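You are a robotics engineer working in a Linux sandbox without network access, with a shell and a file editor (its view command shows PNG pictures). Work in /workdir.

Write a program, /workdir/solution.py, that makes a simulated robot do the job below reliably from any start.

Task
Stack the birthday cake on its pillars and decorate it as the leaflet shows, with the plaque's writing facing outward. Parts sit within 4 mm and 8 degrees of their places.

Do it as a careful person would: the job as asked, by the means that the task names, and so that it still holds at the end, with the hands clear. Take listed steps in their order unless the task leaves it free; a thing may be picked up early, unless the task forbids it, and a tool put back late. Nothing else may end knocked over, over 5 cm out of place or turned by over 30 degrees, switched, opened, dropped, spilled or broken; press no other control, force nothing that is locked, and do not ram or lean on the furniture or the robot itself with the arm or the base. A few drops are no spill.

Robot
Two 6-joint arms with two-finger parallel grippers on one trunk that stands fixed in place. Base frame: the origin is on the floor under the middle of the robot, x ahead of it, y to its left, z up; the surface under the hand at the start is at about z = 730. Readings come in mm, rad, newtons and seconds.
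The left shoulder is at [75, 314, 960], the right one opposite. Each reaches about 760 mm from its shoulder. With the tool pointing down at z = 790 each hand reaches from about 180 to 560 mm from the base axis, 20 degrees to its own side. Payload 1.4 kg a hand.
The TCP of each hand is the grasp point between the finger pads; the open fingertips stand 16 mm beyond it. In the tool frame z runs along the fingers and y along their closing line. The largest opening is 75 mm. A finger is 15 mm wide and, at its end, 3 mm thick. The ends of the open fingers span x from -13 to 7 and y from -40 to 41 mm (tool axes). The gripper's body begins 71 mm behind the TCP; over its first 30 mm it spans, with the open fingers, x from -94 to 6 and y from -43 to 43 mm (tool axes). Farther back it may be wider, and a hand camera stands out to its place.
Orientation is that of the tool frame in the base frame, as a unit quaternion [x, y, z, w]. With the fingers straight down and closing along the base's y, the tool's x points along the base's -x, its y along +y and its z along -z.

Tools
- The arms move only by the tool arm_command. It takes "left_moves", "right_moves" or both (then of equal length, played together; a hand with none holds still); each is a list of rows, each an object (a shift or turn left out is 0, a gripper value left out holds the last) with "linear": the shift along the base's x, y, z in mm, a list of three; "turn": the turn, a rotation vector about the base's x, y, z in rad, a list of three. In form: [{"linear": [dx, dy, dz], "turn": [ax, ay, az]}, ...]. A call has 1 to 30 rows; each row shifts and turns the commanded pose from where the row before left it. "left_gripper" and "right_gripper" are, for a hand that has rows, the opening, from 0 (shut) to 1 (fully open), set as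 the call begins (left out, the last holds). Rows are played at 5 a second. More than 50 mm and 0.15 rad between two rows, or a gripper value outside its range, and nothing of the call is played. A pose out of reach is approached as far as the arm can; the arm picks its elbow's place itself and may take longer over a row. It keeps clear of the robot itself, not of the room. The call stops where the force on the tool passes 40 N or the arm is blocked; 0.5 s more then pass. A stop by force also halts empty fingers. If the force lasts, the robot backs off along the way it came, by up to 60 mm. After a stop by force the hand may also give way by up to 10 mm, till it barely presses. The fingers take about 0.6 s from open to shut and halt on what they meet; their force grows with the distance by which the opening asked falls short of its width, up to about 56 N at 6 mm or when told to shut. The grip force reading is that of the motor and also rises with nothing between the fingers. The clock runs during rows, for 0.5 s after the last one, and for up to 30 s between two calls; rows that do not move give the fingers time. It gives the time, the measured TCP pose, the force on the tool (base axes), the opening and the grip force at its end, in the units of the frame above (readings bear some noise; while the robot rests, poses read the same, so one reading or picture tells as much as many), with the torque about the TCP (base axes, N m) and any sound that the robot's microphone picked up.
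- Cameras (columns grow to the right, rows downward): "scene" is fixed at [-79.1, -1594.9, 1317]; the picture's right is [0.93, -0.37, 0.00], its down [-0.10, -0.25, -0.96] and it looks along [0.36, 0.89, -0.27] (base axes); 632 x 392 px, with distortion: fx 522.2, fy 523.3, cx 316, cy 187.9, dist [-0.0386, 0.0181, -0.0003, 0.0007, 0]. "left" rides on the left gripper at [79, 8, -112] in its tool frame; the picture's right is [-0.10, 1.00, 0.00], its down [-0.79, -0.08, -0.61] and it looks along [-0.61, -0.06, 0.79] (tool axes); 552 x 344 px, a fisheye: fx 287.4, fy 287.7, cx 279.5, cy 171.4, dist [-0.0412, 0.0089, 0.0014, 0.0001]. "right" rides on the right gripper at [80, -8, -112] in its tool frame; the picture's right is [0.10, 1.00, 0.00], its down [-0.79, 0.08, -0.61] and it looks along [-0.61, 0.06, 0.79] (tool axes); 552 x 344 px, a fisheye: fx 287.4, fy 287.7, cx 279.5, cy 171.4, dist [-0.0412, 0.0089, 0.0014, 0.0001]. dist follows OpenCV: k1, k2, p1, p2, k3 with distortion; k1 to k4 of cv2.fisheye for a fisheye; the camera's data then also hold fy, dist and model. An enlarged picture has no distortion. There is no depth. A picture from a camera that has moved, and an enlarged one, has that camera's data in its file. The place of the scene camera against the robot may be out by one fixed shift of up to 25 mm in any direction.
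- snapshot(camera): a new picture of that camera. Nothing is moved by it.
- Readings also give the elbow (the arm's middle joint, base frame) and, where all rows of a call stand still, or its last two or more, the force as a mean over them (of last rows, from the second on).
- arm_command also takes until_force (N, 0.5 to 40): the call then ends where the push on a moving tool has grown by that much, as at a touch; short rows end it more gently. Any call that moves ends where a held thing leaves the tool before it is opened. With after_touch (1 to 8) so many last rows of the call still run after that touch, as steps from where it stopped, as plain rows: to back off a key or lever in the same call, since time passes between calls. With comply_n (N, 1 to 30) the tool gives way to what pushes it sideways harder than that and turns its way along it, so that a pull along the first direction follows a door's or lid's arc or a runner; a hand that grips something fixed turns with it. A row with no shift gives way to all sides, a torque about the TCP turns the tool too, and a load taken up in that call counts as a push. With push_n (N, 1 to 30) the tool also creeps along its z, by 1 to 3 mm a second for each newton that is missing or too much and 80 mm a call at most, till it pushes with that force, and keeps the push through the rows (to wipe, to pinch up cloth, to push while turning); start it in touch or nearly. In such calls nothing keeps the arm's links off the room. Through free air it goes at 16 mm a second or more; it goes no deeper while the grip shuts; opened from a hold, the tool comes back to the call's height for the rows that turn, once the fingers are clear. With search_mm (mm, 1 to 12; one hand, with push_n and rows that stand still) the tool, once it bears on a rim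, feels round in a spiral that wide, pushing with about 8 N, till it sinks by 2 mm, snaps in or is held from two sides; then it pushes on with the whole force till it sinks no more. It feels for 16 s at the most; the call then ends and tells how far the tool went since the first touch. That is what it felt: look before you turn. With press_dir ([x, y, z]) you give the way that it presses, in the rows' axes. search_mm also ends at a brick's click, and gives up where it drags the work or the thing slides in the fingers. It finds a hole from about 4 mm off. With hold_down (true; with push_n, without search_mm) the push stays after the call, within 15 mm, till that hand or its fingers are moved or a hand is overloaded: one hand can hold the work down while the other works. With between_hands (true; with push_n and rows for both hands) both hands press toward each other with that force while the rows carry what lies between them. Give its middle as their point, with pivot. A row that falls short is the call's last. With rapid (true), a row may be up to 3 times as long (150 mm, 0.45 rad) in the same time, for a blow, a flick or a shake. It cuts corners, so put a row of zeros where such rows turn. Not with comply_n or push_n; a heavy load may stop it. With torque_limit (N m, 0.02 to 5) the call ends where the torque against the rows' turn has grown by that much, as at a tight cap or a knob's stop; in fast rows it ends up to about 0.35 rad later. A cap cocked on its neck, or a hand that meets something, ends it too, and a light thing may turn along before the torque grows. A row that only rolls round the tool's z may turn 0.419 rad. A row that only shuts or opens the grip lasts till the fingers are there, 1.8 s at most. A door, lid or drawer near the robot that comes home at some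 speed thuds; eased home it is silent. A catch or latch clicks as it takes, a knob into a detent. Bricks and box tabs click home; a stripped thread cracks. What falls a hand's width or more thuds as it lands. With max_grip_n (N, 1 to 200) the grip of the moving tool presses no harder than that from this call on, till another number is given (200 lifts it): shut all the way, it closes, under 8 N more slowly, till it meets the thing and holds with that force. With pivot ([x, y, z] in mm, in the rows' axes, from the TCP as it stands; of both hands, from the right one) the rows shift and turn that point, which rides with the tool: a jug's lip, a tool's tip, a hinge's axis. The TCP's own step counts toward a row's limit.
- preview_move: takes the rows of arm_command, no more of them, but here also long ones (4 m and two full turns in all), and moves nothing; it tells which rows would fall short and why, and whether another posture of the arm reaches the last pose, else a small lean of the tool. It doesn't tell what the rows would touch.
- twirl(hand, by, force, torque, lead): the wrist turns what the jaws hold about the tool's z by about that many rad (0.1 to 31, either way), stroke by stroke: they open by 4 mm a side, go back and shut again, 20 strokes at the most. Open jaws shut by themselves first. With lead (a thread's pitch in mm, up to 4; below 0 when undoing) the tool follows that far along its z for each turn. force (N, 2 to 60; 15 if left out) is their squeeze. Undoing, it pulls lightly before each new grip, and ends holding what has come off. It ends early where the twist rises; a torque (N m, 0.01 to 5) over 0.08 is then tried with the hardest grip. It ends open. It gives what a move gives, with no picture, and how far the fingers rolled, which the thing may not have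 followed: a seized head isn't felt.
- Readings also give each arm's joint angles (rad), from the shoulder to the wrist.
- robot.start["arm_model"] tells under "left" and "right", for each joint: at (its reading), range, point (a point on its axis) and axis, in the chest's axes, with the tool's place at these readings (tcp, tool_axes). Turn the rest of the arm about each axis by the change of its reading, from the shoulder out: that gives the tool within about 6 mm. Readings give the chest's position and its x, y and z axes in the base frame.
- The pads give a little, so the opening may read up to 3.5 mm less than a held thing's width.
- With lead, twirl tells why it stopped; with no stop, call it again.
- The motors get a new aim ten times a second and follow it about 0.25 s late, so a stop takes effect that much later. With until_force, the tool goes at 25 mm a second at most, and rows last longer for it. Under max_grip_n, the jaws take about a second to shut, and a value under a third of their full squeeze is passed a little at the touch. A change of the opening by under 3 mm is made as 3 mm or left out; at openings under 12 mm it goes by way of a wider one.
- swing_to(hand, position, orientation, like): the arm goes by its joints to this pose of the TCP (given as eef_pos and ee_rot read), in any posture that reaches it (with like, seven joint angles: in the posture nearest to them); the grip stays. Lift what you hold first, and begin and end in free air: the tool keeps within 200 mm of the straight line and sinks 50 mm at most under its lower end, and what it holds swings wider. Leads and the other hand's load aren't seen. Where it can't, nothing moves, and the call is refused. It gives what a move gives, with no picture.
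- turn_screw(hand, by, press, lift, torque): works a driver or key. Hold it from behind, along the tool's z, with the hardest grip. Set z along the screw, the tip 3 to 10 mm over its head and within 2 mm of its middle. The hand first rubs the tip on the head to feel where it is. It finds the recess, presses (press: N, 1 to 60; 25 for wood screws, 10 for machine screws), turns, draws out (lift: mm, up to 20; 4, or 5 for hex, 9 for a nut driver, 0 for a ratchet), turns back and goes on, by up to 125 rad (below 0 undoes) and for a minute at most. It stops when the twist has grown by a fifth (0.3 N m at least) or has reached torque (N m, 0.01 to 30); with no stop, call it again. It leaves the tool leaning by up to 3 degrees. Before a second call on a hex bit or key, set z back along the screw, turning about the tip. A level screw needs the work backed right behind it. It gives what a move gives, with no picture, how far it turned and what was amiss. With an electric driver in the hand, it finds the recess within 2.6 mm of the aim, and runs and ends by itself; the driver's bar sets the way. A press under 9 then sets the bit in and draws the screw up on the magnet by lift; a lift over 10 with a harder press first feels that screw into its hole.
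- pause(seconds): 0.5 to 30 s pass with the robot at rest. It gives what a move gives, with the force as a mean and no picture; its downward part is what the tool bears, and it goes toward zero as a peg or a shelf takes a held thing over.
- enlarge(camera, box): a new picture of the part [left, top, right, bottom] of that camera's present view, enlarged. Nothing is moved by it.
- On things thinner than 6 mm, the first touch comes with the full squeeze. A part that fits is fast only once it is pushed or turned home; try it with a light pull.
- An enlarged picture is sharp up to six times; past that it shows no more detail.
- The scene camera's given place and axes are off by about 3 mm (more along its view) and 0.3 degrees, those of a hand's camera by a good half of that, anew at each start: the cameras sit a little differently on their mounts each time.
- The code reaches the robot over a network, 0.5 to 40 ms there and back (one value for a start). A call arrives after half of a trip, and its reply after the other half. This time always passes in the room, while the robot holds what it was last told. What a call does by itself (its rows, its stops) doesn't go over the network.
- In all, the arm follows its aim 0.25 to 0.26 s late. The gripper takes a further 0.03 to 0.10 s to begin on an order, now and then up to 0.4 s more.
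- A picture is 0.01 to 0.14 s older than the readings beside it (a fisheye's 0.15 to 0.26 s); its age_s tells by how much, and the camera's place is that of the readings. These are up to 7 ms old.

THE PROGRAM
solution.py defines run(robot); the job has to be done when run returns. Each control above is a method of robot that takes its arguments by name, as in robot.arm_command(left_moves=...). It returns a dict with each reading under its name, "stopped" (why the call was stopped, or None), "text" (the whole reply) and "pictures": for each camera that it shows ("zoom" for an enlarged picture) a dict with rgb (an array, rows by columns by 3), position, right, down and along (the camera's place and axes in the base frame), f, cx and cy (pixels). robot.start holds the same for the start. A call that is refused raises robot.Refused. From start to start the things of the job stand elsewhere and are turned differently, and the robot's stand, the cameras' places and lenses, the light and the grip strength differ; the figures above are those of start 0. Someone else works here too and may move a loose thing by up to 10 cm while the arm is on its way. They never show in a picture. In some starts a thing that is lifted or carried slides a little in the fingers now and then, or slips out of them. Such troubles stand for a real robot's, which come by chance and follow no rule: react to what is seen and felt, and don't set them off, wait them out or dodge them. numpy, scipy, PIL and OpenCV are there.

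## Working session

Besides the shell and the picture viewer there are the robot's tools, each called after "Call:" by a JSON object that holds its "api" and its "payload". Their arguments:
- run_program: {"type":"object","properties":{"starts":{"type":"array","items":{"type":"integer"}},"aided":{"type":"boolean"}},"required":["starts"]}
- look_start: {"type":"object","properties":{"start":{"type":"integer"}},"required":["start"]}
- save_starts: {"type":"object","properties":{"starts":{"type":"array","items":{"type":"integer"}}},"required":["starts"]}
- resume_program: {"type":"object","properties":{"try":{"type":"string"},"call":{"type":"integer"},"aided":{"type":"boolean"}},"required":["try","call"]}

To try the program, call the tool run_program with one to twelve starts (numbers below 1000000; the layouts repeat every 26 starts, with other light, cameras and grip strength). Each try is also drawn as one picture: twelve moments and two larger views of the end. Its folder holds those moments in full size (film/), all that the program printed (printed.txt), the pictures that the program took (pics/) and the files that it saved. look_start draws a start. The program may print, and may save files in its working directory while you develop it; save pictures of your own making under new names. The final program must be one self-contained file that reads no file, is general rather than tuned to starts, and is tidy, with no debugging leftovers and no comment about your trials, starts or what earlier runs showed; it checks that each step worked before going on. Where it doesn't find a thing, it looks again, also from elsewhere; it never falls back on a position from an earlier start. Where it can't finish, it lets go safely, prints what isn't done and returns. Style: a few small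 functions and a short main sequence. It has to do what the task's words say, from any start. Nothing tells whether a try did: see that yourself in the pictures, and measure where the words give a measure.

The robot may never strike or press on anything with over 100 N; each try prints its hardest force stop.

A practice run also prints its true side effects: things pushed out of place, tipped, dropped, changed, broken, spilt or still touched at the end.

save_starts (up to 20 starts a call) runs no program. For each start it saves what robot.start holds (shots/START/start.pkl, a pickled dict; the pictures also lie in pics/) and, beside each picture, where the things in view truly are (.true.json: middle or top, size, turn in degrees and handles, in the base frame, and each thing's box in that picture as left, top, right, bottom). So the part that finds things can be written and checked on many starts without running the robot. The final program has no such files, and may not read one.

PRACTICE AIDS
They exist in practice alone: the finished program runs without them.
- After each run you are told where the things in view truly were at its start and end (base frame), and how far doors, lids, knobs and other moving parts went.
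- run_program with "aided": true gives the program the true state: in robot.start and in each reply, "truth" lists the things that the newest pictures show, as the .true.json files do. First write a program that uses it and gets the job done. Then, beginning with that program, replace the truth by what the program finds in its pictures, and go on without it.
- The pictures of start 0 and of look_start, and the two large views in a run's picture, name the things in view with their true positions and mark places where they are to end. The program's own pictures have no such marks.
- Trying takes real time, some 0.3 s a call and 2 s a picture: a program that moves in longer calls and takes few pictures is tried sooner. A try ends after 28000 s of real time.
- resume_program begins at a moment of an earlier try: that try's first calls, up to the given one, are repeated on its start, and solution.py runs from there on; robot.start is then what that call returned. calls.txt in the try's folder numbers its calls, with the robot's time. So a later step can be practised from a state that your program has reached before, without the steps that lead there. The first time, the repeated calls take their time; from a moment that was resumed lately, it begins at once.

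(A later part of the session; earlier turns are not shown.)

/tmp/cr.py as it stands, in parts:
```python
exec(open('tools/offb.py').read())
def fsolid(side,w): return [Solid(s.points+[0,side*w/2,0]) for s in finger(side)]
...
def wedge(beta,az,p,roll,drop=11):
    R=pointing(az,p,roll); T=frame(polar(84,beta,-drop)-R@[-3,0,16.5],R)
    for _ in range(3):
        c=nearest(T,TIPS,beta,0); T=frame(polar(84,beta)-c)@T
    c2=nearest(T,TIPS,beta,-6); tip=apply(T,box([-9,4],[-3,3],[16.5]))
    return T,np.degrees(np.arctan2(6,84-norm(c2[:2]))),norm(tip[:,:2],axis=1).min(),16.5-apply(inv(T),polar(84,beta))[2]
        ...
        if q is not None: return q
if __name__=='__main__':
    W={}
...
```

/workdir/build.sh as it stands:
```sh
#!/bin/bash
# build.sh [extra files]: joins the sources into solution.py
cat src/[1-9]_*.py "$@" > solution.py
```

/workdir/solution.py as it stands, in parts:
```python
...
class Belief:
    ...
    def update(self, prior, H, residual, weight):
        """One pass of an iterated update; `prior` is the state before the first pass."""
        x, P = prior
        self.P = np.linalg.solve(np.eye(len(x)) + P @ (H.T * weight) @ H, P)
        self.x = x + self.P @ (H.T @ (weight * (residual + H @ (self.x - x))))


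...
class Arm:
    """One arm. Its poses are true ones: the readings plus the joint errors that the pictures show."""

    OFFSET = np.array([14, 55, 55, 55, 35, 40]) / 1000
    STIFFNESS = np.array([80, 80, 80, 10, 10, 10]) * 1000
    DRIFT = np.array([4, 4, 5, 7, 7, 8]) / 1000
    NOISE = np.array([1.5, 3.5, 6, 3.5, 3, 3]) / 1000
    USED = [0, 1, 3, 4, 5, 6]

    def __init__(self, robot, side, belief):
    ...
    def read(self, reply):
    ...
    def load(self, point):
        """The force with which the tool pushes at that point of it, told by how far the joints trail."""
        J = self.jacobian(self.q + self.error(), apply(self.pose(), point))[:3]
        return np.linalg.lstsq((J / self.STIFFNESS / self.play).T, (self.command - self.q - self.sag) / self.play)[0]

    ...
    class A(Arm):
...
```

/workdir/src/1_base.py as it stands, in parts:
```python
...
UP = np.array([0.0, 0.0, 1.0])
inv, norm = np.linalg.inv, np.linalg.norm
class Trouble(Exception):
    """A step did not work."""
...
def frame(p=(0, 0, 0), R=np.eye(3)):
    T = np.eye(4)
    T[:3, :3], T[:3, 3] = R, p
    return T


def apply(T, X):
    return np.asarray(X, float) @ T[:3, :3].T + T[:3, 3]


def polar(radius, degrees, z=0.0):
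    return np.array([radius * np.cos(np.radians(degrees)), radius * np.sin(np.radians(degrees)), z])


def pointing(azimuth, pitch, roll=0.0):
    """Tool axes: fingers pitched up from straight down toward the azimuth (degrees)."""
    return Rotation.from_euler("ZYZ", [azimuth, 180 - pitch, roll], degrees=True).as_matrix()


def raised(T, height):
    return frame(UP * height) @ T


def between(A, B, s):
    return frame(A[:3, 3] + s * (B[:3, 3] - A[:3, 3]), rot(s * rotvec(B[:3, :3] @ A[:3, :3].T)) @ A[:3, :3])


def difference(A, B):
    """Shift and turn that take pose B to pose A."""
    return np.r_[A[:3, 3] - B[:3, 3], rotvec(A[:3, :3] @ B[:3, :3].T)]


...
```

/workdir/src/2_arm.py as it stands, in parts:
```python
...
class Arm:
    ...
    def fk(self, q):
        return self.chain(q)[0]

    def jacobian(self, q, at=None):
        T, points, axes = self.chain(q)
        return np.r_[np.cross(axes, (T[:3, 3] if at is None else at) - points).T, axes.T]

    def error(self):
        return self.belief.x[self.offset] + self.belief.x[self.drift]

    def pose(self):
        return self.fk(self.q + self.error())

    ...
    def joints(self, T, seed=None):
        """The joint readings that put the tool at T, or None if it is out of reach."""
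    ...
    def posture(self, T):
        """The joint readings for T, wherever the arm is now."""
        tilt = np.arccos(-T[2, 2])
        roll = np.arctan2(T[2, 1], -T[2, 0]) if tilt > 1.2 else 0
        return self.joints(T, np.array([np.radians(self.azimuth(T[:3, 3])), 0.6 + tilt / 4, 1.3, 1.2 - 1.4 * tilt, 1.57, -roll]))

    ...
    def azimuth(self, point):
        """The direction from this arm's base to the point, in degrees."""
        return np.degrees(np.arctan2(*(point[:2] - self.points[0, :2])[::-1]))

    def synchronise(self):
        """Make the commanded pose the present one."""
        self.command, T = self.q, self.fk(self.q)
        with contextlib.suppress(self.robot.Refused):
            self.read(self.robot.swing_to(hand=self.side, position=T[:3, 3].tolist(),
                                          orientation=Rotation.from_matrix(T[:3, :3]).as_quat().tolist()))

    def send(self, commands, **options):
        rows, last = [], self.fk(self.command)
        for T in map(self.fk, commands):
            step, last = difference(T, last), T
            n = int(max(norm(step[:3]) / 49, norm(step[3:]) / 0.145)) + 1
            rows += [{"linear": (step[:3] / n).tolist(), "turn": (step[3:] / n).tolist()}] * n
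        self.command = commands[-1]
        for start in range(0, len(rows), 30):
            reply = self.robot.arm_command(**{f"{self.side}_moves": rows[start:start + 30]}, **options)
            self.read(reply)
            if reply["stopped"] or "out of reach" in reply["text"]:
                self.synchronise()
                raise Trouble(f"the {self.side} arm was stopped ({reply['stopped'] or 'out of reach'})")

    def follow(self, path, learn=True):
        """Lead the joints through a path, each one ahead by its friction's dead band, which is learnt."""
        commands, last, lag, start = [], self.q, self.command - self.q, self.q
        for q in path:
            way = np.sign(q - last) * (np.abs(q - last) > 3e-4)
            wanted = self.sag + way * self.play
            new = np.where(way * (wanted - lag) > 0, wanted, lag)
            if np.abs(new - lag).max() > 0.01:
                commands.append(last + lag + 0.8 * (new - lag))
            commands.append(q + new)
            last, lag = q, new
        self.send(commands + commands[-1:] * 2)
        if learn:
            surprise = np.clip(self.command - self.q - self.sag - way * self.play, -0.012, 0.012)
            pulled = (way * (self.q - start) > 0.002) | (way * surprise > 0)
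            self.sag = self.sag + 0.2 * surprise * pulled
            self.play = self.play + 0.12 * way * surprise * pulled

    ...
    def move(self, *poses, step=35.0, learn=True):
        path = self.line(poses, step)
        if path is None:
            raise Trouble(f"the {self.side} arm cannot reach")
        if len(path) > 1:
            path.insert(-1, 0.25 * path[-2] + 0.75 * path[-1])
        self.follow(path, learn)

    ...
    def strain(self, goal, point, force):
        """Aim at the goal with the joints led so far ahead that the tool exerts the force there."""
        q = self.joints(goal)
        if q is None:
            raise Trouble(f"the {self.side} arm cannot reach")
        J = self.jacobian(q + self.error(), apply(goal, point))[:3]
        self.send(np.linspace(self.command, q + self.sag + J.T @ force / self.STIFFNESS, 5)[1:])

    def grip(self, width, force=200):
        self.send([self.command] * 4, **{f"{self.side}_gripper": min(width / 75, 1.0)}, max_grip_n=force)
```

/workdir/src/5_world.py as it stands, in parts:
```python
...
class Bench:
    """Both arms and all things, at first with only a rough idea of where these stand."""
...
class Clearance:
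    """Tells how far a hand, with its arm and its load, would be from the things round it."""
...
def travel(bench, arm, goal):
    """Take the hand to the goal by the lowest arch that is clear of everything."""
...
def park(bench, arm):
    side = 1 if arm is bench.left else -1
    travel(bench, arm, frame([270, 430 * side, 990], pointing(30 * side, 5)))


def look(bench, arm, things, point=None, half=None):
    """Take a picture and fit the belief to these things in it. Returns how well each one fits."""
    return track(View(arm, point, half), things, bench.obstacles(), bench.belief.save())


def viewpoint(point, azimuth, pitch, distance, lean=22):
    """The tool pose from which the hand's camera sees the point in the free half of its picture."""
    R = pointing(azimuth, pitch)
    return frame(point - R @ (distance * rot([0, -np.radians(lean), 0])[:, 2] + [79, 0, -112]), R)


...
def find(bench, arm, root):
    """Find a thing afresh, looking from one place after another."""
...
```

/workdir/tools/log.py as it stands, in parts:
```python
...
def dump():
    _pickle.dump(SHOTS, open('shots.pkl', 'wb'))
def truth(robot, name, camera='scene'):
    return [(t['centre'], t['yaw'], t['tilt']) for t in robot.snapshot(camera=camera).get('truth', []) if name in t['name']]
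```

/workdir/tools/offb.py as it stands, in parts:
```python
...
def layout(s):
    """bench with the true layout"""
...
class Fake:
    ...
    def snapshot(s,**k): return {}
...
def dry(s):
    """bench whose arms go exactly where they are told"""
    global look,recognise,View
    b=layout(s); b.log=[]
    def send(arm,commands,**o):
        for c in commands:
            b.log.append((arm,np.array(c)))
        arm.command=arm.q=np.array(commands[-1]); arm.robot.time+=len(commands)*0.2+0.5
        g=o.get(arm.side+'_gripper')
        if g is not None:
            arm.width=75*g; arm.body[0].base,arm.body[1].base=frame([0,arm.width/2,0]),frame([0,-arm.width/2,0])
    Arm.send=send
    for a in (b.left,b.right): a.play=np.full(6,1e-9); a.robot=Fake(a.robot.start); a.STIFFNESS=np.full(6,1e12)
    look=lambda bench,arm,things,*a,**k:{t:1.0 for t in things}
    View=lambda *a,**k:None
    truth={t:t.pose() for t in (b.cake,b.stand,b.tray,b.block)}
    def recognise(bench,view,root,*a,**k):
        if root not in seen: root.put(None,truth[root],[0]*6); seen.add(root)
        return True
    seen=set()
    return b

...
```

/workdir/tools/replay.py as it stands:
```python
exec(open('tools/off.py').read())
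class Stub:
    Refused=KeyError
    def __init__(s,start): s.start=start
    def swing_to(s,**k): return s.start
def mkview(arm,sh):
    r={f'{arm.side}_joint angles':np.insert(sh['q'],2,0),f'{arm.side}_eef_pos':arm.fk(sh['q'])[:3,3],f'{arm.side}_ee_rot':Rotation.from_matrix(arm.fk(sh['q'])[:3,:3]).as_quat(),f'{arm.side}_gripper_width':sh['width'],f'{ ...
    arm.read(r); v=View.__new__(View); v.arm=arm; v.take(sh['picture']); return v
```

```bash
cd /workdir; cat >> tools/log.py <<'E'

def _all(b): return b.things + [t for a in (b.left, b.right) for t in a.body + [a.camera]] + [b.left, b.right]
MARKS = {}
def mark(b, name):
    """checkpoint for resumed tries"""
    robot = b.left.robot; r = robot.pause(seconds=0.5); A = _all(b)
    start = {k: v for k, v in robot.start.items() if k != 'truth'}
    start['pictures'] = {c: dict(p, rgb=p['rgb'].shape) for c, p in start['pictures'].items()}
    MARKS[name] = dict(clock=r['clock'], start=start, x=b.belief.x.copy(), P=b.belief.P.copy(), found=[A.index(t) for t in b.found],
                 things=[(A.index(t.parent) if t.parent else None, t.base) for t in A[:-2]],
                 arms=[{k: v for k, v in vars(a).items() if k not in ('robot', 'belief', 'camera', 'body')} for a in A[-2:]])
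    _pickle.dump(MARKS, open('marks.pkl', 'wb')); print('MARK', name, r['clock'])
def restore(robot):
    import base64, zlib
    s = _pickle.loads(zlib.decompress(base64.b64decode(STATE)))
    for p in s['start']['pictures'].values(): p['rgb'] = np.zeros(p['rgb'], np.uint8)
    robot.start = s['start']; keep = Arm.synchronise; Arm.synchronise = lambda self: None
    b = Bench(robot); Arm.synchronise = keep; A = _all(b)
    b.belief.x, b.belief.P, b.found = s['x'], s['P'], {A[k] for k in s['found']}
    for t, (p, base) in zip(A, s['things']): t.parent, t.base = (None if p is None else A[p]), base
    for a, d in zip(A[-2:], s['arms']): vars(a).update(d)
    return b
E
cat > tools/res.py <<'E'
# res.py RUNDIR MARK runfile : build a solution that resumes from a mark; prints the call number
import sys,pickle,glob,zlib,base64
run,name,body=sys.argv[1:4]
s=pickle.load(open(f'runs/{run}/marks.pkl','rb'))[name]
src=''.join(open(f).read() for f in sorted(glob.glob('src/[1-8]_*.py'))+['tools/dev.py','tools/log.py'])
open('solution.py','w').write(src+f'\nSTATE={base64.b64encode(zlib.compress(pickle.dumps(s)))!r}\n'+open(body).read())
calls=[l.split() for l in open(f'runs/{run}/calls.txt') if l.split()[-1]=='pause']
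print(run,'call',min(calls,key=lambda l:abs(float(l[1])-s['clock'])),s['clock'])
E
cat tools/dev.py | head -5; head -5 runs/021_start38/calls.txt; tail -60 runs/021_start38/solution.py | head -70
```

```text
def overlay(view, things, obstacles, scale=1):
    im = np.clip(np.exp(view.log) - 8, 0, 255)
    im = np.ascontiguousarray(np.clip(im[..., ::-1] * min(2.0, 215 / np.percentile(im, 99)), 0, 255).astype(np.uint8))
    if scale != 1: im = cv2.resize(im, None, fx=scale, fy=scale, interpolation=cv2.INTER_CUBIC)
    px = lambda uv: np.int32(np.round(((uv + 0.5) * scale - 0.5) * 16))
1 0.8 s swing_to
2 1.5 s swing_to
3 5.5 s arm_command
4 8.7 s arm_command
5 8.7 s snapshot
        for uv in view.project(apply(t.pose(), p)): cv2.circle(im, tuple(px(uv)), 10, (0, 255, 0), -1, cv2.LINE_AA, 4)
    return im


# ---- development logging
import pickle as _pickle
np.set_printoptions(precision=1, suppress=True, linewidth=200)
exec_dev = None
SHOTS = []
_track = track
def track(view, things, obstacles, prior, *a, **k):
    fits = _track(view, things, obstacles, prior, *a, **k)
    if fits:
        im = overlay(view, things, obstacles); n = len(SHOTS)
        SHOTS.append(dict(n=n, side=view.arm.side, f=view.f, c=view.c, dist=view.dist, pose=view.pose(), q=view.arm.q, tool=view.arm.pose(), width=view.arm.width,
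                          things=[(t.name, t.pose(), fits.get(t), t in things) for t in obstacles], image=cv2.imencode('.png', np.clip(np.exp(view.log) - 7.5, 0, 255).astype(np.uint8))[1]))
        cv2.putText(im, f"{n} " + " ".join(f"{t.name[:2]}{v:.1f}" for t, v in list(fits.items())[:6]), (4, 16), cv2.FONT_HERSHEY_SIMPLEX, 0.5, (0, 255, 255), 1)
        cv2.imwrite(f"ov_{n:03d}.jpg", im)
    return fits
def dump():
    _pickle.dump(SHOTS, open('shots.pkl', 'wb'))
def truth(robot, name, camera='scene'):
    return [(t['centre'], t['yaw'], t['tilt']) for t in robot.snapshot(camera=camera).get('truth', []) if name in t['name']]
def run(robot):
  try:
    bench=Bench(robot); L,R=bench.left,bench.right; tier=bench.tier
    park(bench,R); find(bench,L,bench.tray); find(bench,L,bench.cake)
    for az_,p_,d_ in ((-20,40,300),(-45,45,260)):
        travel(bench,L,viewpoint(bench.cake.pose()[:3,3],az_,p_,d_)); look(bench,L,[bench.cake])
    park(bench,L)
    find(bench,R,bench.cake); find(bench,R,bench.stand)
    c=tier.pose()[:3,3]
    travel(bench,R,frame([300,-430,1000],pointing(35,25)))
    look(bench,R,[tier],c-UP*40,130)
    az=L.azimuth(c)+20
    pose=lambda gap: frame(tier.pose()[:3,3]+polar(-86-gap,az,-57.25),pointing(az,90,-90))
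    L.grip(28)
    L.move(frame([400,100,1050],pointing(-30,50,-45)), frame(pose(50)[:3,3]+UP*150,pointing(az,65,-70)))
    look(bench,L,[tier,bench.cake])
    L.move(raised(pose(40),40),step=20); look(bench,L,[tier,bench.cake]); 
    L.move(pose(40),step=10); look(bench,L,[tier],c-UP*40,100)
    L.move(pose(22),step=6); look(bench,L,[tier],c-UP*40,100); print(difference(L.pose(),pose(0)))
    L.move(pose(5),step=6); look(bench,L,[tier],c-UP*40,100); print(difference(L.pose(),pose(0)))
    L.settle(pose(0),tries=3,weight=(1,1,1,40,40,15)); look(bench,L,[tier],c-UP*40,100); print(difference(L.pose(),pose(0))[:3],np.degrees(difference(L.pose(),pose(0))[3:]))
    robot.enlarge(camera='left',box=[180,70,400,260]); look(bench,R,[tier],c-UP*40,130)
    print('before',truth(robot,'small','right'))
    L.grip(0); L.grip(0); print('width',L.width)
    print('gripped',truth(robot,'small','right'))
    T0=L.pose(); pt=np.array([0,0,86.])
    for F in np.arange(1,11,1.):
        L.strain(raised(T0,15),pt,UP*F); d=difference(L.pose(),T0); print(F,d[:3],np.degrees(d[3:]),L.load(pt),L.force,L.width)
        if d[2]>12: break
    print('lifted',truth(robot,'small','right'))
    L.strain(raised(T0,30),pt,UP*F); d=difference(L.pose(),T0); print(F,d[:3],np.degrees(d[3:]),L.load(pt),L.force,L.width)
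    print('lifted',truth(robot,'small','right'))
    robot.enlarge(camera='left',box=[150,20,430,300]); look(bench,R,[bench.cake],c-UP*40,130); robot.pause(seconds=15)
    print('later',truth(robot,'small','right'))
    L.strain(raised(T0,5),pt,UP*F*0.7); L.strain(T0,pt,UP*0); L.grip(28); L.move(pose(40),step=10)
    print('end',truth(robot,'small','right'))
  finally: dump()
```

```bash
cd /workdir; python3 - <<'E'
import re
p='src/2_arm.py'; s=open(p).read()
a=s.index("    def send(self, commands, **options):"); b=s.index("    def follow(self, path, learn=True):")
s=s[:a]+s[b:]
s=s.replace("self.send(commands + commands[-1:] * 2)","drive({self: commands + commands[-1:] * 2})")
s=s.replace("self.send(np.linspace(self.command, q + self.sag + J.T @ force / self.STIFFNESS, 5)[1:])","drive({self: np.linspace(self.command, q + self.sag + J.T @ force / self.STIFFNESS, 5)[1:]})")
s=s.replace("self.send([self.command] * 4, **","drive({self: [self.command] * 4}, **")
s+='''

def drive(plans, **options):
    """Play the joint commands planned for one arm, or for both in step."""
    rows = []
    for commands in zip(*plans.values()):
        steps = np.array([difference(arm.fk(q), arm.fk(arm.command)) for arm, q in zip(plans, commands)])
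        n = int(max(norm(steps[:, :3], axis=1).max() / 49, norm(steps[:, 3:], axis=1).max() / 0.145)) + 1
        rows += [[{"linear": step[:3], "turn": step[3:]} for step in (steps / n).tolist()]] * n
        for arm, q in zip(plans, commands):
            arm.command = q
    for start in range(0, len(rows), 30):
        moves = {f"{arm.side}_moves": [row[k] for row in rows[start:start + 30]] for k, arm in enumerate(plans)}
        reply = arm.robot.arm_command(**moves, **options)
        for arm in plans:
            arm.read(reply)
        if reply["stopped"] or "out of reach" in reply["text"]:
            for arm in plans:
                arm.synchronise()
            raise Trouble(f"an arm was stopped ({reply['stopped'] or 'out of reach'})")
'''
open(p,'w').write(s)
p='tools/offb.py'; s=open(p).read()
s=s.replace("global look,recognise,View","global look,recognise,View,drive")
s=s.replace("    Arm.send=send\n","    def drive(plans,**o):\n        for arm,c in plans.items(): send(arm,c,**o)\n")
open(p,'w').write(s)
E
cat > /tmp/r2.py <<'E'
exec(open('/tmp/cr.py').read().split("if __name__")[0])
T,sl,rt,dep=wedge(-62,50,35,120,drop=12); print(repr(T),sl,rt,dep, apply(inv(T),polar(84,-62)))
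b=layout(12); C=frame(b.tier.pose()[:3,3]-UP*59)
for beta in (120,125,130):
  for p in (50,55,60):
    z=1.0; w=66; x=-9-(16.5-z)*26/41.5
    R=pointing(beta+180,p); TL=frame(polar(np.sqrt(84**2-(w/2)**2),beta)-R@[x,0,z],R)
    q=b.left.posture(C@TL); print(beta,p,q,None if q is None else Clearance(b,b.left,w,but=[b.tier]).at(q), apply(TL,[-9,0,16.5]))
print(b.right.posture(C@T))
E
python3 /tmp/r2.py
```

```text
array([[ -0.4 ,   0.84,   0.37,  48.38],
       [  0.87,   0.22,   0.44, -76.12],
       [  0.29,   0.5 ,  -0.82,   2.38],
       [  0.  ,   0.  ,   0.  ,   1.  ]]) 83.98228135203352 83.05269681971922 16.99688884455418 [ 4.59 -8.26 -0.5 ]
120 50 None None [-35.81  62.02 -17.4 ]
120 55 [ 0.82  1.37  0.72  0.11  1.38 -0.13] 11.214782260892527 [-35.06  60.73 -16.85]
120 60 [ 0.81  1.32  0.89 -0.1   1.37 -0.12] 2.265020400659864 [-34.34  59.48 -16.16]
125 50 [ 0.85  1.45  0.48  0.34  1.49 -0.07] 3.581766223143184 [-41.08  58.66 -17.4 ]
125 55 [ 0.85  1.34  0.77  0.07  1.48 -0.07] 5.222577302684321 [-40.22  57.44 -16.85]
125 60 [ 0.84  1.3   0.93 -0.13  1.47 -0.06] 2.2649757569206486 [-39.39  56.26 -16.16]
130 50 [0.88 1.44 0.51 0.32 1.57 0.  ] -3.0975707250258893 [-46.03  54.86 -17.4 ]
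130 55 [0.88 1.34 0.78 0.06 1.57 0.  ] -0.5851399412402571 [-45.07  53.71 -16.85]
130 60 [ 0.88  1.3   0.94 -0.14  1.57  0.  ] 0.7980781906758665 [-44.15  52.61 -16.16]
[-0.35  1.27  0.76  0.88  1.    0.94]
```

```bash
cd /workdir; grep -l -i block runs/*/printed.txt | head; cat tools/off.py | head -40; grep -n "block" /tmp/t*.py /tmp/survey.py | head -20
```

```text
runs/014_start26/printed.txt
runs/014_start27/printed.txt
runs/014_start28/printed.txt
runs/014_start29/printed.txt
runs/014_start30/printed.txt
runs/014_start31/printed.txt
runs/014_start32/printed.txt
runs/014_start33/printed.txt
runs/014_start34/printed.txt
runs/014_start35/printed.txt
import pickle,time,sys,glob,json
exec(''.join(open(f).read() for f in sorted(glob.glob('src/[1-4]_*.py'))+['tools/dev.py']))
sys.path.insert(0,'tools'); from mont import mont
np.set_printoptions(precision=2,suppress=True,linewidth=200)
def load(path,B):
    j=json.load(open(path+'.json')); j['rgb']=cv2.imread(path+'.png')[...,::-1]
    if 'dist' in j: j['dist']=np.array(j['dist'])
    class A: belief=B; q=None; body=[]; camera=Thing(B,'cam').put(None,np.eye(4),[0]*6); fk=staticmethod(lambda q:np.eye(4))
    v=View.__new__(View); v.arm=A; v.take(j); return v
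def guess(v,uv0,z0,uv1,z1):
    """upright thing whose axis points z0,z1 are at those pixels"""
    from scipy.optimize import least_squares
    f=lambda p:np.r_[v.project(p+UP*z0)-uv0,v.project(p+UP*z1)-uv1]
    return least_squares(f,apply(v.pose(),[0,0,150])).x
/tmp/t4.py:7:    tray=Thing(B,'tray').put(None,frame([510,290,762]),[60,60,0.5,0,0,0.3]); block=Thing(B,'block').put(None,frame([500,-450,779]),[80,60,0.5,0,0,0.3])
/tmp/t4.py:10:    pil=[Thing(B,'p',*pillar()).put(block,frame(p),S) for p in ((-28,-30,0),(28,30,0),(28,-30,0))]+[Thing(B,'q',*plaque()).put(block,frame([-28,30,2]),S)]
/tmp/t4.py:11:    G={'cake':(cake,[cake],0.28),'tier':(tier,[tier],0.28),'tray':(tray,dec,0.63),'block':(block,pil,0.63)}
/tmp/t4.py:13:    tray.solids=[Solid(box([-76,76],[-130,130],[0,-32]))]; block.solids=[Solid(box([-56,56],[-58,58],[0,-50]))]
/tmp/t5.py:6:        if sh['tag']=='block': continue
/tmp/t6.py:3:for s,tag in ((27,'tier'),(34,'block'),(30,'block')):
```

```bash
cd /workdir; cat /tmp/t4.py; time python3 /tmp/t4.py 2>&1 | grep -i -A0 "block" | head -30
```

```text
exec(open('tools/replay.py').read())
ims=[];labs=[]
for s in map(int,sys.argv[1:]):
    d=pickle.load(open(f'runs/014_start{s}/shots.pkl','rb')); B=Belief(); A={k:Arm(Stub(d['start']),k,B) for k in ('left','right')}
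    cake=Thing(B,'cake',*large_tier()).put(None,frame([610,-10,820]),[60,60,0.3,0,0,0.15])
    tier=Thing(B,'tier',*small_tier()).put(None,frame([520,-270,844]),[60,60,0.5,0,0,0.15])
    tray=Thing(B,'tray').put(None,frame([510,290,762]),[60,60,0.5,0,0,0.3]); block=Thing(B,'block').put(None,frame([500,-450,779]),[80,60,0.5,0,0,0.3])
    S=[.3,.3,.2,.008,.008,0.01]; P,Y=rose('pink'),rose('yellow'); C=candle()
    dec=[Thing(B,'d',*m).put(tray,frame([50.7*(i-1),52*(2-j),-0.5]),S) for i,row in enumerate([[P,Y,P,Y,Y],[P,Y,P,crown(),C],[C]*5]) for j,m in enumerate(row)]
    pil=[Thing(B,'p',*pillar()).put(block,frame(p),S) for p in ((-28,-30,0),(28,30,0),(28,-30,0))]+[Thing(B,'q',*plaque()).put(block,frame([-28,30,2]),S)]
    G={'cake':(cake,[cake],0.28),'tier':(tier,[tier],0.28),'tray':(tray,dec,0.63),'block':(block,pil,0.63)}
    stand=Thing(B,'stand',[Solid(lathe([(-59,62),(-114,62)]))]).put(tier,np.eye(4),[0]*6)
    tray.solids=[Solid(box([-76,76],[-130,130],[0,-32]))]; block.solids=[Solid(box([-56,56],[-58,58],[0,-50]))]
    out=''
    for sh in d['shots']:
        arm=A[sh['side']]; v=mkview(arm,sh); root,group,swing=G[sh['tag']]; t0=time.time()
        prior=B.save(); mk=landmarks(v,group); res=[]; obst=[root]+[g for g in group if g is not root]+arm.body+[stand]
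        for M in search(v,mk,root.pose()[:3,3],150,swing):
            B.restore(prior); m=align(v,mk,prior,M); f=track(v,group,obst,prior) if m>0.4 else {}
            res.append((m,np.mean(list(f.values()) or [0]),B.save()))
            B.restore(prior)
            if m>0.6 and res[-1][1]>0.5: break
        best=max(res,key=lambda r:r[0]+r[1]); B.restore(best[2])
        print(s,sh['tag'],sh['side'],' '.join(f'{r[0]:.2f}/{r[1]:.2f}' for r in res),root.pose()[:2,3].round(),np.degrees(rotvec(root.pose()[:3,:3])[2]).round(),f'{time.time()-t0:.1f}s')
        ims.append(overlay(v,group,obst,1.5)[:330,130:700]); labs.append(f"{s} {sh['tag']}")
    tr={t['name']:t for t in d['start']['truth']}
    print('   end',cake.pose()[:2,3].round(),tr['large cake tier']['centre'][:2],tier.pose()[:2,3].round(),tr['small cake tier']['centre'][:2],(B.x[A['left'].offset]*1000).round(),(B.x[A['right'].offset]*1000).round())
mont([i for i,l in zip(ims,labs)][:15],3,'view/m1.png',1,labs[:15])
real	0m1.686s
user	0m0.923s
sys	0m0.128s
```

```bash
cd /workdir; time python3 /tmp/t4.py 26 27 28 29 30 31 32 33 34 35 36 37 2>&1 | grep -E "block|tier|Error|line" | cut -c1-120| head -40
```

```text
26 tier right 1.00/0.90 [ 558. -308.] -7.0 2.2s
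26 block right 0.89/0.56 [ 378. -447.] 8.0 3.6s
27 tier right 1.00/0.78 [ 443. -300.] 0.0 2.2s
27 block right 0.89/0.57 [ 473. -515.] -4.0 2.0s
28 tier right 1.00/0.86 [ 554. -271.] -1.0 1.0s
28 block right 0.89/0.70 [ 534. -442.] -15.0 1.4s
29 tier right 1.00/0.85 [ 572. -298.] -4.0 1.1s
29 block right 0.89/0.56 [ 388. -441.] 17.0 2.8s
30 tier right 1.00/0.90 [ 556. -313.] -3.0 0.7s
30 block right 0.44/0.20 0.33/0.00 0.22/0.00 0.56/0.19 0.33/0.00 [ 455. -322.] 5.0 1.6s
31 tier right 1.00/0.87 [ 536. -299.] -1.0 1.0s
31 block right 1.00/0.53 [ 508. -497.] -1.0 0.8s
32 tier right 1.00/0.85 [ 498. -309.] -3.0 0.7s
32 block right 0.89/0.58 [ 395. -485.] 9.0 1.5s
33 tier right 1.00/0.91 [ 543. -309.] 0.0 0.9s
33 block right 0.89/0.66 [ 365. -430.] -3.0 1.5s
34 tier right 1.00/0.87 [ 530. -302.] 2.0 1.0s
34 block right 0.67/0.60 [ 535. -503.] 4.0 1.0s
35 tier right 1.00/0.83 [ 533. -294.] 0.0 0.9s
35 block right 0.89/0.52 [ 447. -495.] -15.0 1.1s
36 tier right 1.00/0.87 [ 598. -301.] -7.0 0.5s
36 block right 0.78/0.75 [ 367. -404.] 31.0 1.0s
37 tier right 1.00/0.89 [ 526. -310.] -1.0 0.9s
37 block right 1.00/0.66 [ 434. -504.] -17.0 0.9s
real	1m45.732s
user	2m18.402s
sys	0m2.251s
```

```bash
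cd /workdir; cat > /tmp/cradle.py <<'E'


def cradle_poses(bench, bearing, pitch=55, lean=18, forward=30, width=66):
    R = pointing(bearing + 180, pitch)
    cl, cr = np.array([-18.7, 0, 1]), np.array([5, 0, 2.])
    left = frame(polar(np.sqrt(84 ** 2 - width ** 2 / 4), bearing, PLATE_BOTTOM) - R @ cl, R)
    R = Rotation.from_euler("ZYX", [bearing - 5, -lean, 180 - forward], degrees=True).as_matrix()
    right = frame(polar(84, bearing + 175, PLATE_BOTTOM) - R @ cr, R)
    return {bench.left: (left, cl), bench.right: (right, cr)}

def bear(goals, contacts, squeeze, weight, n=4, ways={}):
    arms = list(goals); plans = {}
    points = {a: apply(goals[a], contacts[a]) for a in arms}
    for a, o in zip(arms, arms[::-1]):
        inward = (points[o] - points[a]) * [1, 1, 0]; F = squeeze * inward / norm(inward) + weight * UP
        start = a.pose(); cmds = []; last = a.q; q = a.q
        q1 = a.joints(goals[a]); eff = a.jacobian(q1 + a.error(), points[a])[:3].T @ F / a.STIFFNESS
        way = np.where(np.abs(q1 - a.q) > 0.006, np.sign(q1 - a.q), np.sign(eff) * 0)
        lag0 = a.command - a.q
        for s in np.arange(1, n + 1) / n:
            q = a.joints(between(start, goals[a], s), q)
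            e = a.jacobian(q + a.error(), apply(a.fk(q + a.error()), contacts[a]))[:3].T @ F / a.STIFFNESS
            k = min(1, s * n / 4)
            cmds.append(q + (1 - k) * lag0 + k * (a.sag + way * a.play * 0.8 + e))
        plans[a] = cmds + cmds[-1:] * 2
    drive(plans)
E
cat > /tmp/run1.py <<'E'
def run(robot):
  try:
    bench=Bench(robot); L,R=bench.left,bench.right; tier=bench.tier
    park(bench,R); find(bench,L,bench.tray); find(bench,L,bench.cake)
    for az_,p_,d_ in ((-20,40,300),(-45,45,260)):
        travel(bench,L,viewpoint(bench.cake.pose()[:3,3],az_,p_,d_)); look(bench,L,[bench.cake])
    park(bench,L)
    find(bench,R,bench.cake); find(bench,R,bench.stand); find(bench,R,bench.block)
    print('block',bench.block.pose()[:3,3],'tier',tier.pose()[:3,3],truth(robot,'small','right'))
    B=120; G=cradle_poses(bench,B)
    pose=lambda a,gap,h=0: frame(tier.pose()[:3,3]+polar(gap,B if a is L else B+175,h))@G[a][0]
    L.grip(66); R.grip(0)
    for a in (R,L):
        print(a.side,a.posture(pose(a,0)),Clearance(bench,a,but=[tier]).at(a.posture(pose(a,0))))
        travel(bench,a,pose(a,25,90)); print(look(bench,a,[tier,bench.cake]).values())
        a.move(pose(a,25,35),step=15); print(look(bench,a,[tier,bench.cake]).values())
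        a.move(pose(a,20,0),step=8); print(look(bench,a,[tier],apply(tier.pose(),-40*UP),100).values())
        a.move(pose(a,6,0),step=5); print(look(bench,a,[tier],apply(tier.pose(),-40*UP),100).values())
        d=difference(a.pose(),pose(a,0)); print(d[:3],np.degrees(d[3:]))
    print('tier',tier.pose()[:3,3],truth(robot,'small','right'))
    mark(bench,'pre')
    C={a:G[a][1] for a in G}; T0={a:pose(a,0) for a in G}
    def go(h,sq,w):
        bear({a:raised(T0[a],h) for a in G},C,sq,w)
        print(h,sq,w,*[(difference(a.pose(),T0[a])[:3],a.load(C[a]),round(norm(difference(a.fk(a.command),a.fk(a.q))[3:]),3)) for a in G],truth(robot,'small','right'))
    go(0,1,0); go(0,2,0.5); go(0,3.2,1.5); go(5,3.2,2.3); go(10,3.2,2.4); go(20,3.2,2.4); go(30,3.2,2.4)
    robot.snapshot(camera='left'); mark(bench,'up')
    go(20,3.2,2.4); go(8,3.2,2.4)
    for sq in (2.8,2.4,2.0,1.6,1.2): go(8,sq,2.4)
    go(0,1,0.5); go(0,0,0)
  finally: dump()
E
./build.sh tools/dev.py tools/log.py /tmp/cradle.py /tmp/run1.py; python3 -c "import solution"
```

```text
(no output)
```

Call:
{"api": "run_program", "payload": {"starts": [38,29], "aided": true}}

```text
start 38: the program crashed; ended at 41 s after 21 calls; force stops 0; side effects: none; picture: runs/028_start38/film.png
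truly, at the start (base frame, mm): large cake tier middle [630.0, -40.0, 775.0], turned -94.0 degrees; small cake tier middle [558.0, -297.0, 807.0], turned -93.0 degrees; pink sugar rose middle [507.0, 382.0, 760.0], turned -101.0 degrees; yellow sugar rose middle [497.0, 331.0, 760.0], turned -101.0 degrees; pink sugar rose middle [487.0, 280.0, 760.0], turned -101.0 degrees; yellow sugar rose middle [477.0, 229.0, 760.0], turned -101.0 degrees; yellow sugar rose middle [468.0, 178.0, 760.0], turned -101.0 degrees; pink sugar rose middle [557.0, 372.0, 760.0], turned -101.0 degrees; yellow sugar rose middle [547.0, 321.0, 760.0], turned -101.0 degrees; pink sugar rose middle [537.0, 270.0, 760.0], turned -101.0 degrees; gold crown middle [527.0, 219.0, 765.0], turned -101.0 degrees; blue candle middle [518.0, 168.0, 782.0], turned -101.0 degrees; blue candle middle [607.0, 363.0, 782.0], turned -101.0 degrees; blue candle middle [597.0, 311.0, 782.0], turned -101.0 degrees; blue candle middle [587.0, 260.0, 782.0], turned -101.0 degrees; blue candle middle [577.0, 209.0, 782.0], turned -101.0 degrees
truly, at the end (base frame, mm): large cake tier middle [630.0, -40.0, 775.0], turned -94.0 degrees; small cake tier middle [558.0, -297.0, 807.0], turned -93.0 degrees; pink sugar rose middle [507.0, 382.0, 760.0], turned -101.0 degrees; yellow sugar rose middle [497.0, 331.0, 760.0], turned -101.0 degrees; pink sugar rose middle [487.0, 280.0, 760.0], turned -101.0 degrees; yellow sugar rose middle [477.0, 229.0, 760.0], turned -101.0 degrees; yellow sugar rose middle [468.0, 178.0, 760.0], turned -101.0 degrees; pink sugar rose middle [557.0, 372.0, 760.0], turned -101.0 degrees; yellow sugar rose middle [547.0, 321.0, 760.0], turned -101.0 degrees; pink sugar rose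 middle [537.0, 270.0, 760.0], turned -101.0 degrees; gold crown middle [527.0, 219.0, 765.0], turned -101.0 degrees; blue candle middle [518.0, 168.0, 782.0], turned -101.0 degrees; blue candle middle [607.0, 363.0, 782.0], turned -101.0 degrees; blue candle middle [597.0, 311.0, 782.0], turned -101.0 degrees; blue candle middle [587.0, 260.0, 782.0], turned -101.0 degrees; blue candle middle [577.0, 209.0, 782.0], turned -101.0 degrees
block [ 465.6 -484.5  779. ] tier [ 553.8 -291.2  844. ] [([558.0, -297.0, 807.0], -93.0, 0)]
right [-0.4  1.2  0.8  0.9  1.   0.9] 12.9799425093562
Traceback (most recent call last):
  File "solution.py", line 1036, in run
    travel(bench,a,pose(a,25,90)); print(look(bench,a,[tier,bench.cake]).values())
    ~~~~~~^^^^^^^^^^^^^^^^^^^^^^^
  File "solution.py", line 740, in travel
    raise Trouble(f"the {arm.side} arm cannot reach")
<run_path>.Trouble: the right arm cannot reach

start 29: the program crashed; ended at 41 s after 21 calls; force stops 0; side effects: none; picture: runs/028_start29/film.png
truly, at the start (base frame, mm): large cake tier middle [610.0, -39.0, 775.0], turned -87.0 degrees; small cake tier middle [564.0, -293.0, 807.0], turned -94.0 degrees; pink sugar rose middle [510.0, 382.0, 760.0], turned -91.0 degrees; yellow sugar rose middle [509.0, 330.0, 760.0], turned -91.0 degrees; pink sugar rose middle [507.0, 278.0, 760.0], turned -91.0 degrees; yellow sugar rose middle [506.0, 226.0, 760.0], turned -91.0 degrees; yellow sugar rose middle [505.0, 174.0, 760.0], turned -91.0 degrees; pink sugar rose middle [561.0, 380.0, 760.0], turned -91.0 degrees; yellow sugar rose middle [559.0, 328.0, 760.0], turned -91.0 degrees; pink sugar rose middle [558.0, 276.0, 760.0], turned -91.0 degrees; gold crown middle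 [557.0, 224.0, 765.0], turned -91.0 degrees; blue candle middle [556.0, 172.0, 782.0], turned -91.0 degrees; blue candle middle [612.0, 379.0, 782.0], turned -91.0 degrees; blue candle middle [610.0, 327.0, 782.0], turned -91.0 degrees; blue candle middle [609.0, 275.0, 782.0], turned -91.0 degrees; blue candle middle [608.0, 223.0, 782.0], turned -91.0 degrees
truly, at the end (base frame, mm): large cake tier middle [610.0, -39.0, 775.0], turned -87.0 degrees; small cake tier middle [564.0, -293.0, 807.0], turned -94.0 degrees; pink sugar rose middle [510.0, 382.0, 760.0], turned -91.0 degrees; yellow sugar rose middle [509.0, 330.0, 760.0], turned -91.0 degrees; pink sugar rose middle [507.0, 278.0, 760.0], turned -91.0 degrees; yellow sugar rose middle [506.0, 226.0, 760.0], turned -91.0 degrees; yellow sugar rose middle [505.0, 174.0, 760.0], turned -91.0 degrees; pink sugar rose middle [561.0, 380.0, 760.0], turned -91.0 degrees; yellow sugar rose middle [559.0, 328.0, 760.0], turned -91.0 degrees; pink sugar rose middle [558.0, 276.0, 760.0], turned -91.0 degrees; gold crown middle [557.0, 224.0, 765.0], turned -91.0 degrees; blue candle middle [556.0, 172.0, 782.0], turned -91.0 degrees; blue candle middle [612.0, 379.0, 782.0], turned -91.0 degrees; blue candle middle [610.0, 327.0, 782.0], turned -91.0 degrees; blue candle middle [609.0, 275.0, 782.0], turned -91.0 degrees; blue candle middle [608.0, 223.0, 782.0], turned -91.0 degrees
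block [ 391.7 -438.6  779.1] tier [ 573.8 -292.7  843.9] [([564.0, -293.0, 807.0], -94.0, 0)]
right [-0.3  1.4  0.5  1.1  1.   1. ] 15.548039834825973
Traceback (most recent call last):
  File "solution.py", line 1036, in run
    travel(bench,a,pose(a,25,90)); print(look(bench,a,[tier,bench.cake]).values())
    ~~~~~~^^^^^^^^^^^^^^^^^^^^^^^
  File "solution.py", line 740, in travel
    raise Trouble(f"the {arm.side} arm cannot reach")
<run_path>.Trouble: the right arm cannot reach
```

```bash
cd /workdir; sed -i 's/pitch=55, lean=18, forward=30/pitch=55, lean=10, forward=42/' /tmp/cradle.py
python3 - <<'E'
s=open('/tmp/run1.py').read()
s=s.replace("pose=lambda a,gap,h=0: frame(tier.pose()[:3,3]+polar(gap,B if a is L else B+175,h))@G[a][0]","pose=lambda a,gap,h=0: frame(tier.pose()[:3,3]+polar(gap,B if a is L else B+175,h)+polar(h*0.6,a.azimuth(tier.pose()[:3,3])+180))@G[a][0]")
open('/tmp/run1.py','w').write(s)
E
./build.sh tools/dev.py tools/log.py /tmp/cradle.py /tmp/run1.py; python3 -c "import solution"
```

```text
(no output)
```

Call:
{"api": "run_program", "payload": {"starts": [38,29], "aided": true}}

```text
start 38: the program crashed; ended at 83 s after 52 calls; force stops 0; side effects: cake high is still touched; picture: runs/029_start38/film.png
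truly, at the start (base frame, mm): large cake tier middle [630.0, -40.0, 775.0], turned -94.0 degrees; small cake tier middle [558.0, -297.0, 807.0], turned -93.0 degrees; pink sugar rose middle [507.0, 382.0, 760.0], turned -101.0 degrees; yellow sugar rose middle [497.0, 331.0, 760.0], turned -101.0 degrees; pink sugar rose middle [487.0, 280.0, 760.0], turned -101.0 degrees; yellow sugar rose middle [477.0, 229.0, 760.0], turned -101.0 degrees; yellow sugar rose middle [468.0, 178.0, 760.0], turned -101.0 degrees; pink sugar rose middle [557.0, 372.0, 760.0], turned -101.0 degrees; yellow sugar rose middle [547.0, 321.0, 760.0], turned -101.0 degrees; pink sugar rose middle [537.0, 270.0, 760.0], turned -101.0 degrees; gold crown middle [527.0, 219.0, 765.0], turned -101.0 degrees; blue candle middle [518.0, 168.0, 782.0], turned -101.0 degrees; blue candle middle [607.0, 363.0, 782.0], turned -101.0 degrees; blue candle middle [597.0, 311.0, 782.0], turned -101.0 degrees; blue candle middle [587.0, 260.0, 782.0], turned -101.0 degrees; blue candle middle [577.0, 209.0, 782.0], turned -101.0 degrees
truly, at the end (base frame, mm): large cake tier middle [630.0, -40.0, 775.0], turned -94.0 degrees; small cake tier middle [558.0, -296.0, 807.0], turned -93.0 degrees; pink sugar rose middle [507.0, 382.0, 760.0], turned -101.0 degrees; yellow sugar rose middle [497.0, 331.0, 760.0], turned -101.0 degrees; pink sugar rose middle [487.0, 280.0, 760.0], turned -101.0 degrees; yellow sugar rose middle [477.0, 229.0, 760.0], turned -101.0 degrees; yellow sugar rose middle [468.0, 178.0, 760.0], turned -101.0 degrees; pink sugar rose middle [557.0, 372.0, 760.0], turned -101.0 degrees; yellow sugar rose middle [547.0, 321.0, 760.0], turned -101.0 degrees; pink sugar rose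 middle [537.0, 270.0, 760.0], turned -101.0 degrees; gold crown middle [527.0, 219.0, 765.0], turned -101.0 degrees; blue candle middle [518.0, 168.0, 782.0], turned -101.0 degrees; blue candle middle [607.0, 363.0, 782.0], turned -101.0 degrees; blue candle middle [597.0, 311.0, 782.0], turned -101.0 degrees; blue candle middle [587.0, 260.0, 782.0], turned -101.0 degrees; blue candle middle [577.0, 209.0, 782.0], turned -101.0 degrees
[np.float64(0.8307692307692308)])
dict_values([np.float64(0.8571428571428571)])
dict_values([np.float64(0.7575757575757576)])
dict_values([np.float64(0.7402597402597403)])
[-2.2 -3.5 -8.2] [ 0.3  1.5 -0.1]
left [ 0.8  1.3  0.8  0.1  1.4 -0.2] 11.240604153819298
dict_values([np.float64(0.7226890756302521)])
dict_values([np.float64(0.6111111111111112)])
dict_values([np.float64(0.4444444444444444)])
dict_values([np.float64(0.4418604651162791)])
[-2.3  5.4  0.9] [-0.1 -0.1  0.1]
tier [ 553.8 -303.   843.9] [([558.0, -297.0, 807.0], -93.0, 0)]
MARK pre 70.2
0 1 0 (array([0.8, 1.3, 3.3]), array([ 2.5, -3.7, -3. ]), np.float64(0.006)) (array([-3.7,  1.7, -7.5]), array([0.7, 1.5, 0.6]), np.float64(0.045)) [([558.0, -297.0, 807.0], -93.0, 0)]
0 2 0.5 (array([1.4, 0.8, 4.6]), array([ 4.4, -6. , -2.8]), np.float64(0.071)) (array([-2.8,  1.8, -6.7]), array([-0.3,  1.4,  1. ]), np.float64(0.043)) [([559.0, -297.0, 807.0], -93.0, 0)]
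0 3.2 1.5 (array([ 2.5, -1.6,  6.6]), array([ 3.7, -5.8, -1.2]), np.float64(0.095)) (array([-2.4,  3.9, -3.8]), array([-1.2,  2.3,  1.1]), np.float64(0.049)) [([559.0, -297.0, 807.0], -92.0, 0)]
5 3.2 2.3 (array([ 3. , -2.3,  8.1]), array([ 2.1, -3.2, -0. ]), np.float64(0.086)) (array([-3.7,  5.3, -0.7]), array([-1.4,  2. ,  1.3]), np.float64(0.046)) [([558.0, -297.0, 807.0], -93.0, 0)]
10 3.2 2.4 (array([ 2.6, -2.8, 10. ]), array([-1. ,  0.7,  3.8]), np.float64(0.109)) (array([-2.7,  4.5,  2.2]), array([-1.4,  1.9,  1.8]), np.float64(0.054)) [([558.0, -297.0, 807.0], -93.0, 0)]
Traceback (most recent call last):
  File "solution.py", line 1047, in run
    go(0,1,0); go(0,2,0.5); go(0,3.2,1.5); go(5,3.2,2.3); go(10,3.2,2.4); go(20,3.2,2.4); go(30,3.2,2.4)
                                                                          ~~^^^^^^^^^^^^
  File "solution.py", line 1045, in go
    bear({a:raised(T0[a],h) for a in G},C,sq,w)
    ~~~~^^^^^^^^^^^^^^^^^^^^^^^^^^^^^^^^^^^^^^^
  File "solution.py", line 1021, in bear
    drive(plans)
    ~~~~~^^^^^^^
  File "solution.py", line 384, in drive
    raise Trouble(f"an arm was stopped ({reply['stopped'] or 'out of reach'})")
<run_path>.Trouble: an arm was stopped (stopped in row 6 (left hand): the arm was blocked (hand on something outside); the commanded pose is now the measured one)

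start 29: the program crashed; ended at 84 s after 52 calls; force stops 0; side effects: cake high is still touched; picture: runs/029_start29/film.png
truly, at the start (base frame, mm): large cake tier middle [610.0, -39.0, 775.0], turned -87.0 degrees; small cake tier middle [564.0, -293.0, 807.0], turned -94.0 degrees; pink sugar rose middle [510.0, 382.0, 760.0], turned -91.0 degrees; yellow sugar rose middle [509.0, 330.0, 760.0], turned -91.0 degrees; pink sugar rose middle [507.0, 278.0, 760.0], turned -91.0 degrees; yellow sugar rose middle [506.0, 226.0, 760.0], turned -91.0 degrees; yellow sugar rose middle [505.0, 174.0, 760.0], turned -91.0 degrees; pink sugar rose middle [561.0, 380.0, 760.0], turned -91.0 degrees; yellow sugar rose middle [559.0, 328.0, 760.0], turned -91.0 degrees; pink sugar rose middle [558.0, 276.0, 760.0], turned -91.0 degrees; gold crown middle [557.0, 224.0, 765.0], turned -91.0 degrees; blue candle middle [556.0, 172.0, 782.0], turned -91.0 degrees; blue candle middle [612.0, 379.0, 782.0], turned -91.0 degrees; blue candle middle [610.0, 327.0, 782.0], turned -91.0 degrees; blue candle middle [609.0, 275.0, 782.0], turned -91.0 degrees; blue candle middle [608.0, 223.0, 782.0], turned -91.0 degrees
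truly, at the end (base frame, mm): large cake tier middle [610.0, -39.0, 775.0], turned -87.0 degrees; small cake tier middle [565.0, -294.0, 807.0], turned -93.0 degrees; pink sugar rose middle [510.0, 382.0, 760.0], turned -91.0 degrees; yellow sugar rose middle [509.0, 330.0, 760.0], turned -91.0 degrees; pink sugar rose middle [507.0, 278.0, 760.0], turned -91.0 degrees; yellow sugar rose middle [506.0, 226.0, 760.0], turned -91.0 degrees; yellow sugar rose middle [505.0, 174.0, 760.0], turned -91.0 degrees; pink sugar rose middle [561.0, 380.0, 760.0], turned -91.0 degrees; yellow sugar rose middle [559.0, 328.0, 760.0], turned -91.0 degrees; pink sugar rose middle [558.0, 276.0, 760.0], turned -91.0 degrees; gold crown middle [557.0, 224.0, 765.0], turned -91.0 degrees; blue candle middle [556.0, 172.0, 782.0], turned -91.0 degrees; blue candle middle [612.0, 379.0, 782.0], turned -91.0 degrees; blue candle middle [610.0, 327.0, 782.0], turned -91.0 degrees; blue candle middle [609.0, 275.0, 782.0], turned -91.0 degrees; blue candle middle [608.0, 223.0, 782.0], turned -91.0 degrees
ct_values([np.float64(0.7692307692307693)])
dict_values([np.float64(0.7575757575757576)])
dict_values([np.float64(0.6607142857142857)])
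[ 2.5 -4.2 -8. ] [-0.2  0.4  0.2]
left [ 0.8  1.4  0.6  0.1  1.3 -0.2] -2.0871837037782512
dict_values([np.float64(0.7479674796747967), np.float64(0.20588235294117646)])
dict_values([np.float64(0.6206896551724138)])
dict_values([np.float64(0.3541666666666667)])
dict_values([np.float64(0.4418604651162791)])
[-2.9  5.7  2. ] [ 0.1 -0.1  0.3]
tier [ 576.  -288.2  844.1] [([564.0, -293.0, 807.0], -94.0, 0)]
MARK pre 71.3
0 1 0 (array([-1.8,  3.3,  0.3]), array([ 2.1, -3.2, -1.7]), np.float64(0.022)) (array([ -4.2,   0.6, -11. ]), array([0.3, 0.8, 0.8]), np.float64(0.031)) [([566.0, -295.0, 807.0], -94.0, 0)]
0 2 0.5 (array([-1.2,  2.5,  0.8]), array([ 4.1, -6. , -2.4]), np.float64(0.061)) (array([-3.4,  1.8, -9.1]), array([-1. ,  1.4,  0.9]), np.float64(0.037)) [([566.0, -294.0, 807.0], -94.0, 0)]
0 3.2 1.5 (array([-0.1,  0.9,  2.4]), array([ 4.2, -6.5, -1.3]), np.float64(0.105)) (array([-3.6,  5.3, -5.7]), array([-1. ,  2. ,  1.3]), np.float64(0.048)) [([566.0, -294.0, 807.0], -93.0, 0)]
5 3.2 2.3 (array([0.3, 0.1, 4.2]), array([ 1.7, -3.2,  2. ]), np.float64(0.135)) (array([-2.6,  4.2, -2.3]), array([-1.3,  2. ,  1.7]), np.float64(0.054)) [([566.0, -294.0, 807.0], -93.0, 0)]
10 3.2 2.4 (array([0.7, 0.1, 5.1]), array([-0.3, -0.6,  3.8]), np.float64(0.13)) (array([-2.7,  3. ,  2.2]), array([-2. ,  2.2,  2. ]), np.float64(0.057)) [([566.0, -294.0, 807.0], -93.0, 0)]
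Traceback (most recent call last):
  File "solution.py", line 1047, in run
    go(0,1,0); go(0,2,0.5); go(0,3.2,1.5); go(5,3.2,2.3); go(10,3.2,2.4); go(20,3.2,2.4); go(30,3.2,2.4)
                                                                          ~~^^^^^^^^^^^^
  File "solution.py", line 1045, in go
    bear({a:raised(T0[a],h) for a in G},C,sq,w)
    ~~~~^^^^^^^^^^^^^^^^^^^^^^^^^^^^^^^^^^^^^^^
  File "solution.py", line 1021, in bear
    drive(plans)
    ~~~~~^^^^^^^
  File "solution.py", line 384, in drive
    raise Trouble(f"an arm was stopped ({reply['stopped'] or 'out of reach'})")
<run_path>.Trouble: an arm was stopped (stopped in row 6 (left hand): the arm was blocked (hand on something outside); the commanded pose is now the measured one)
```

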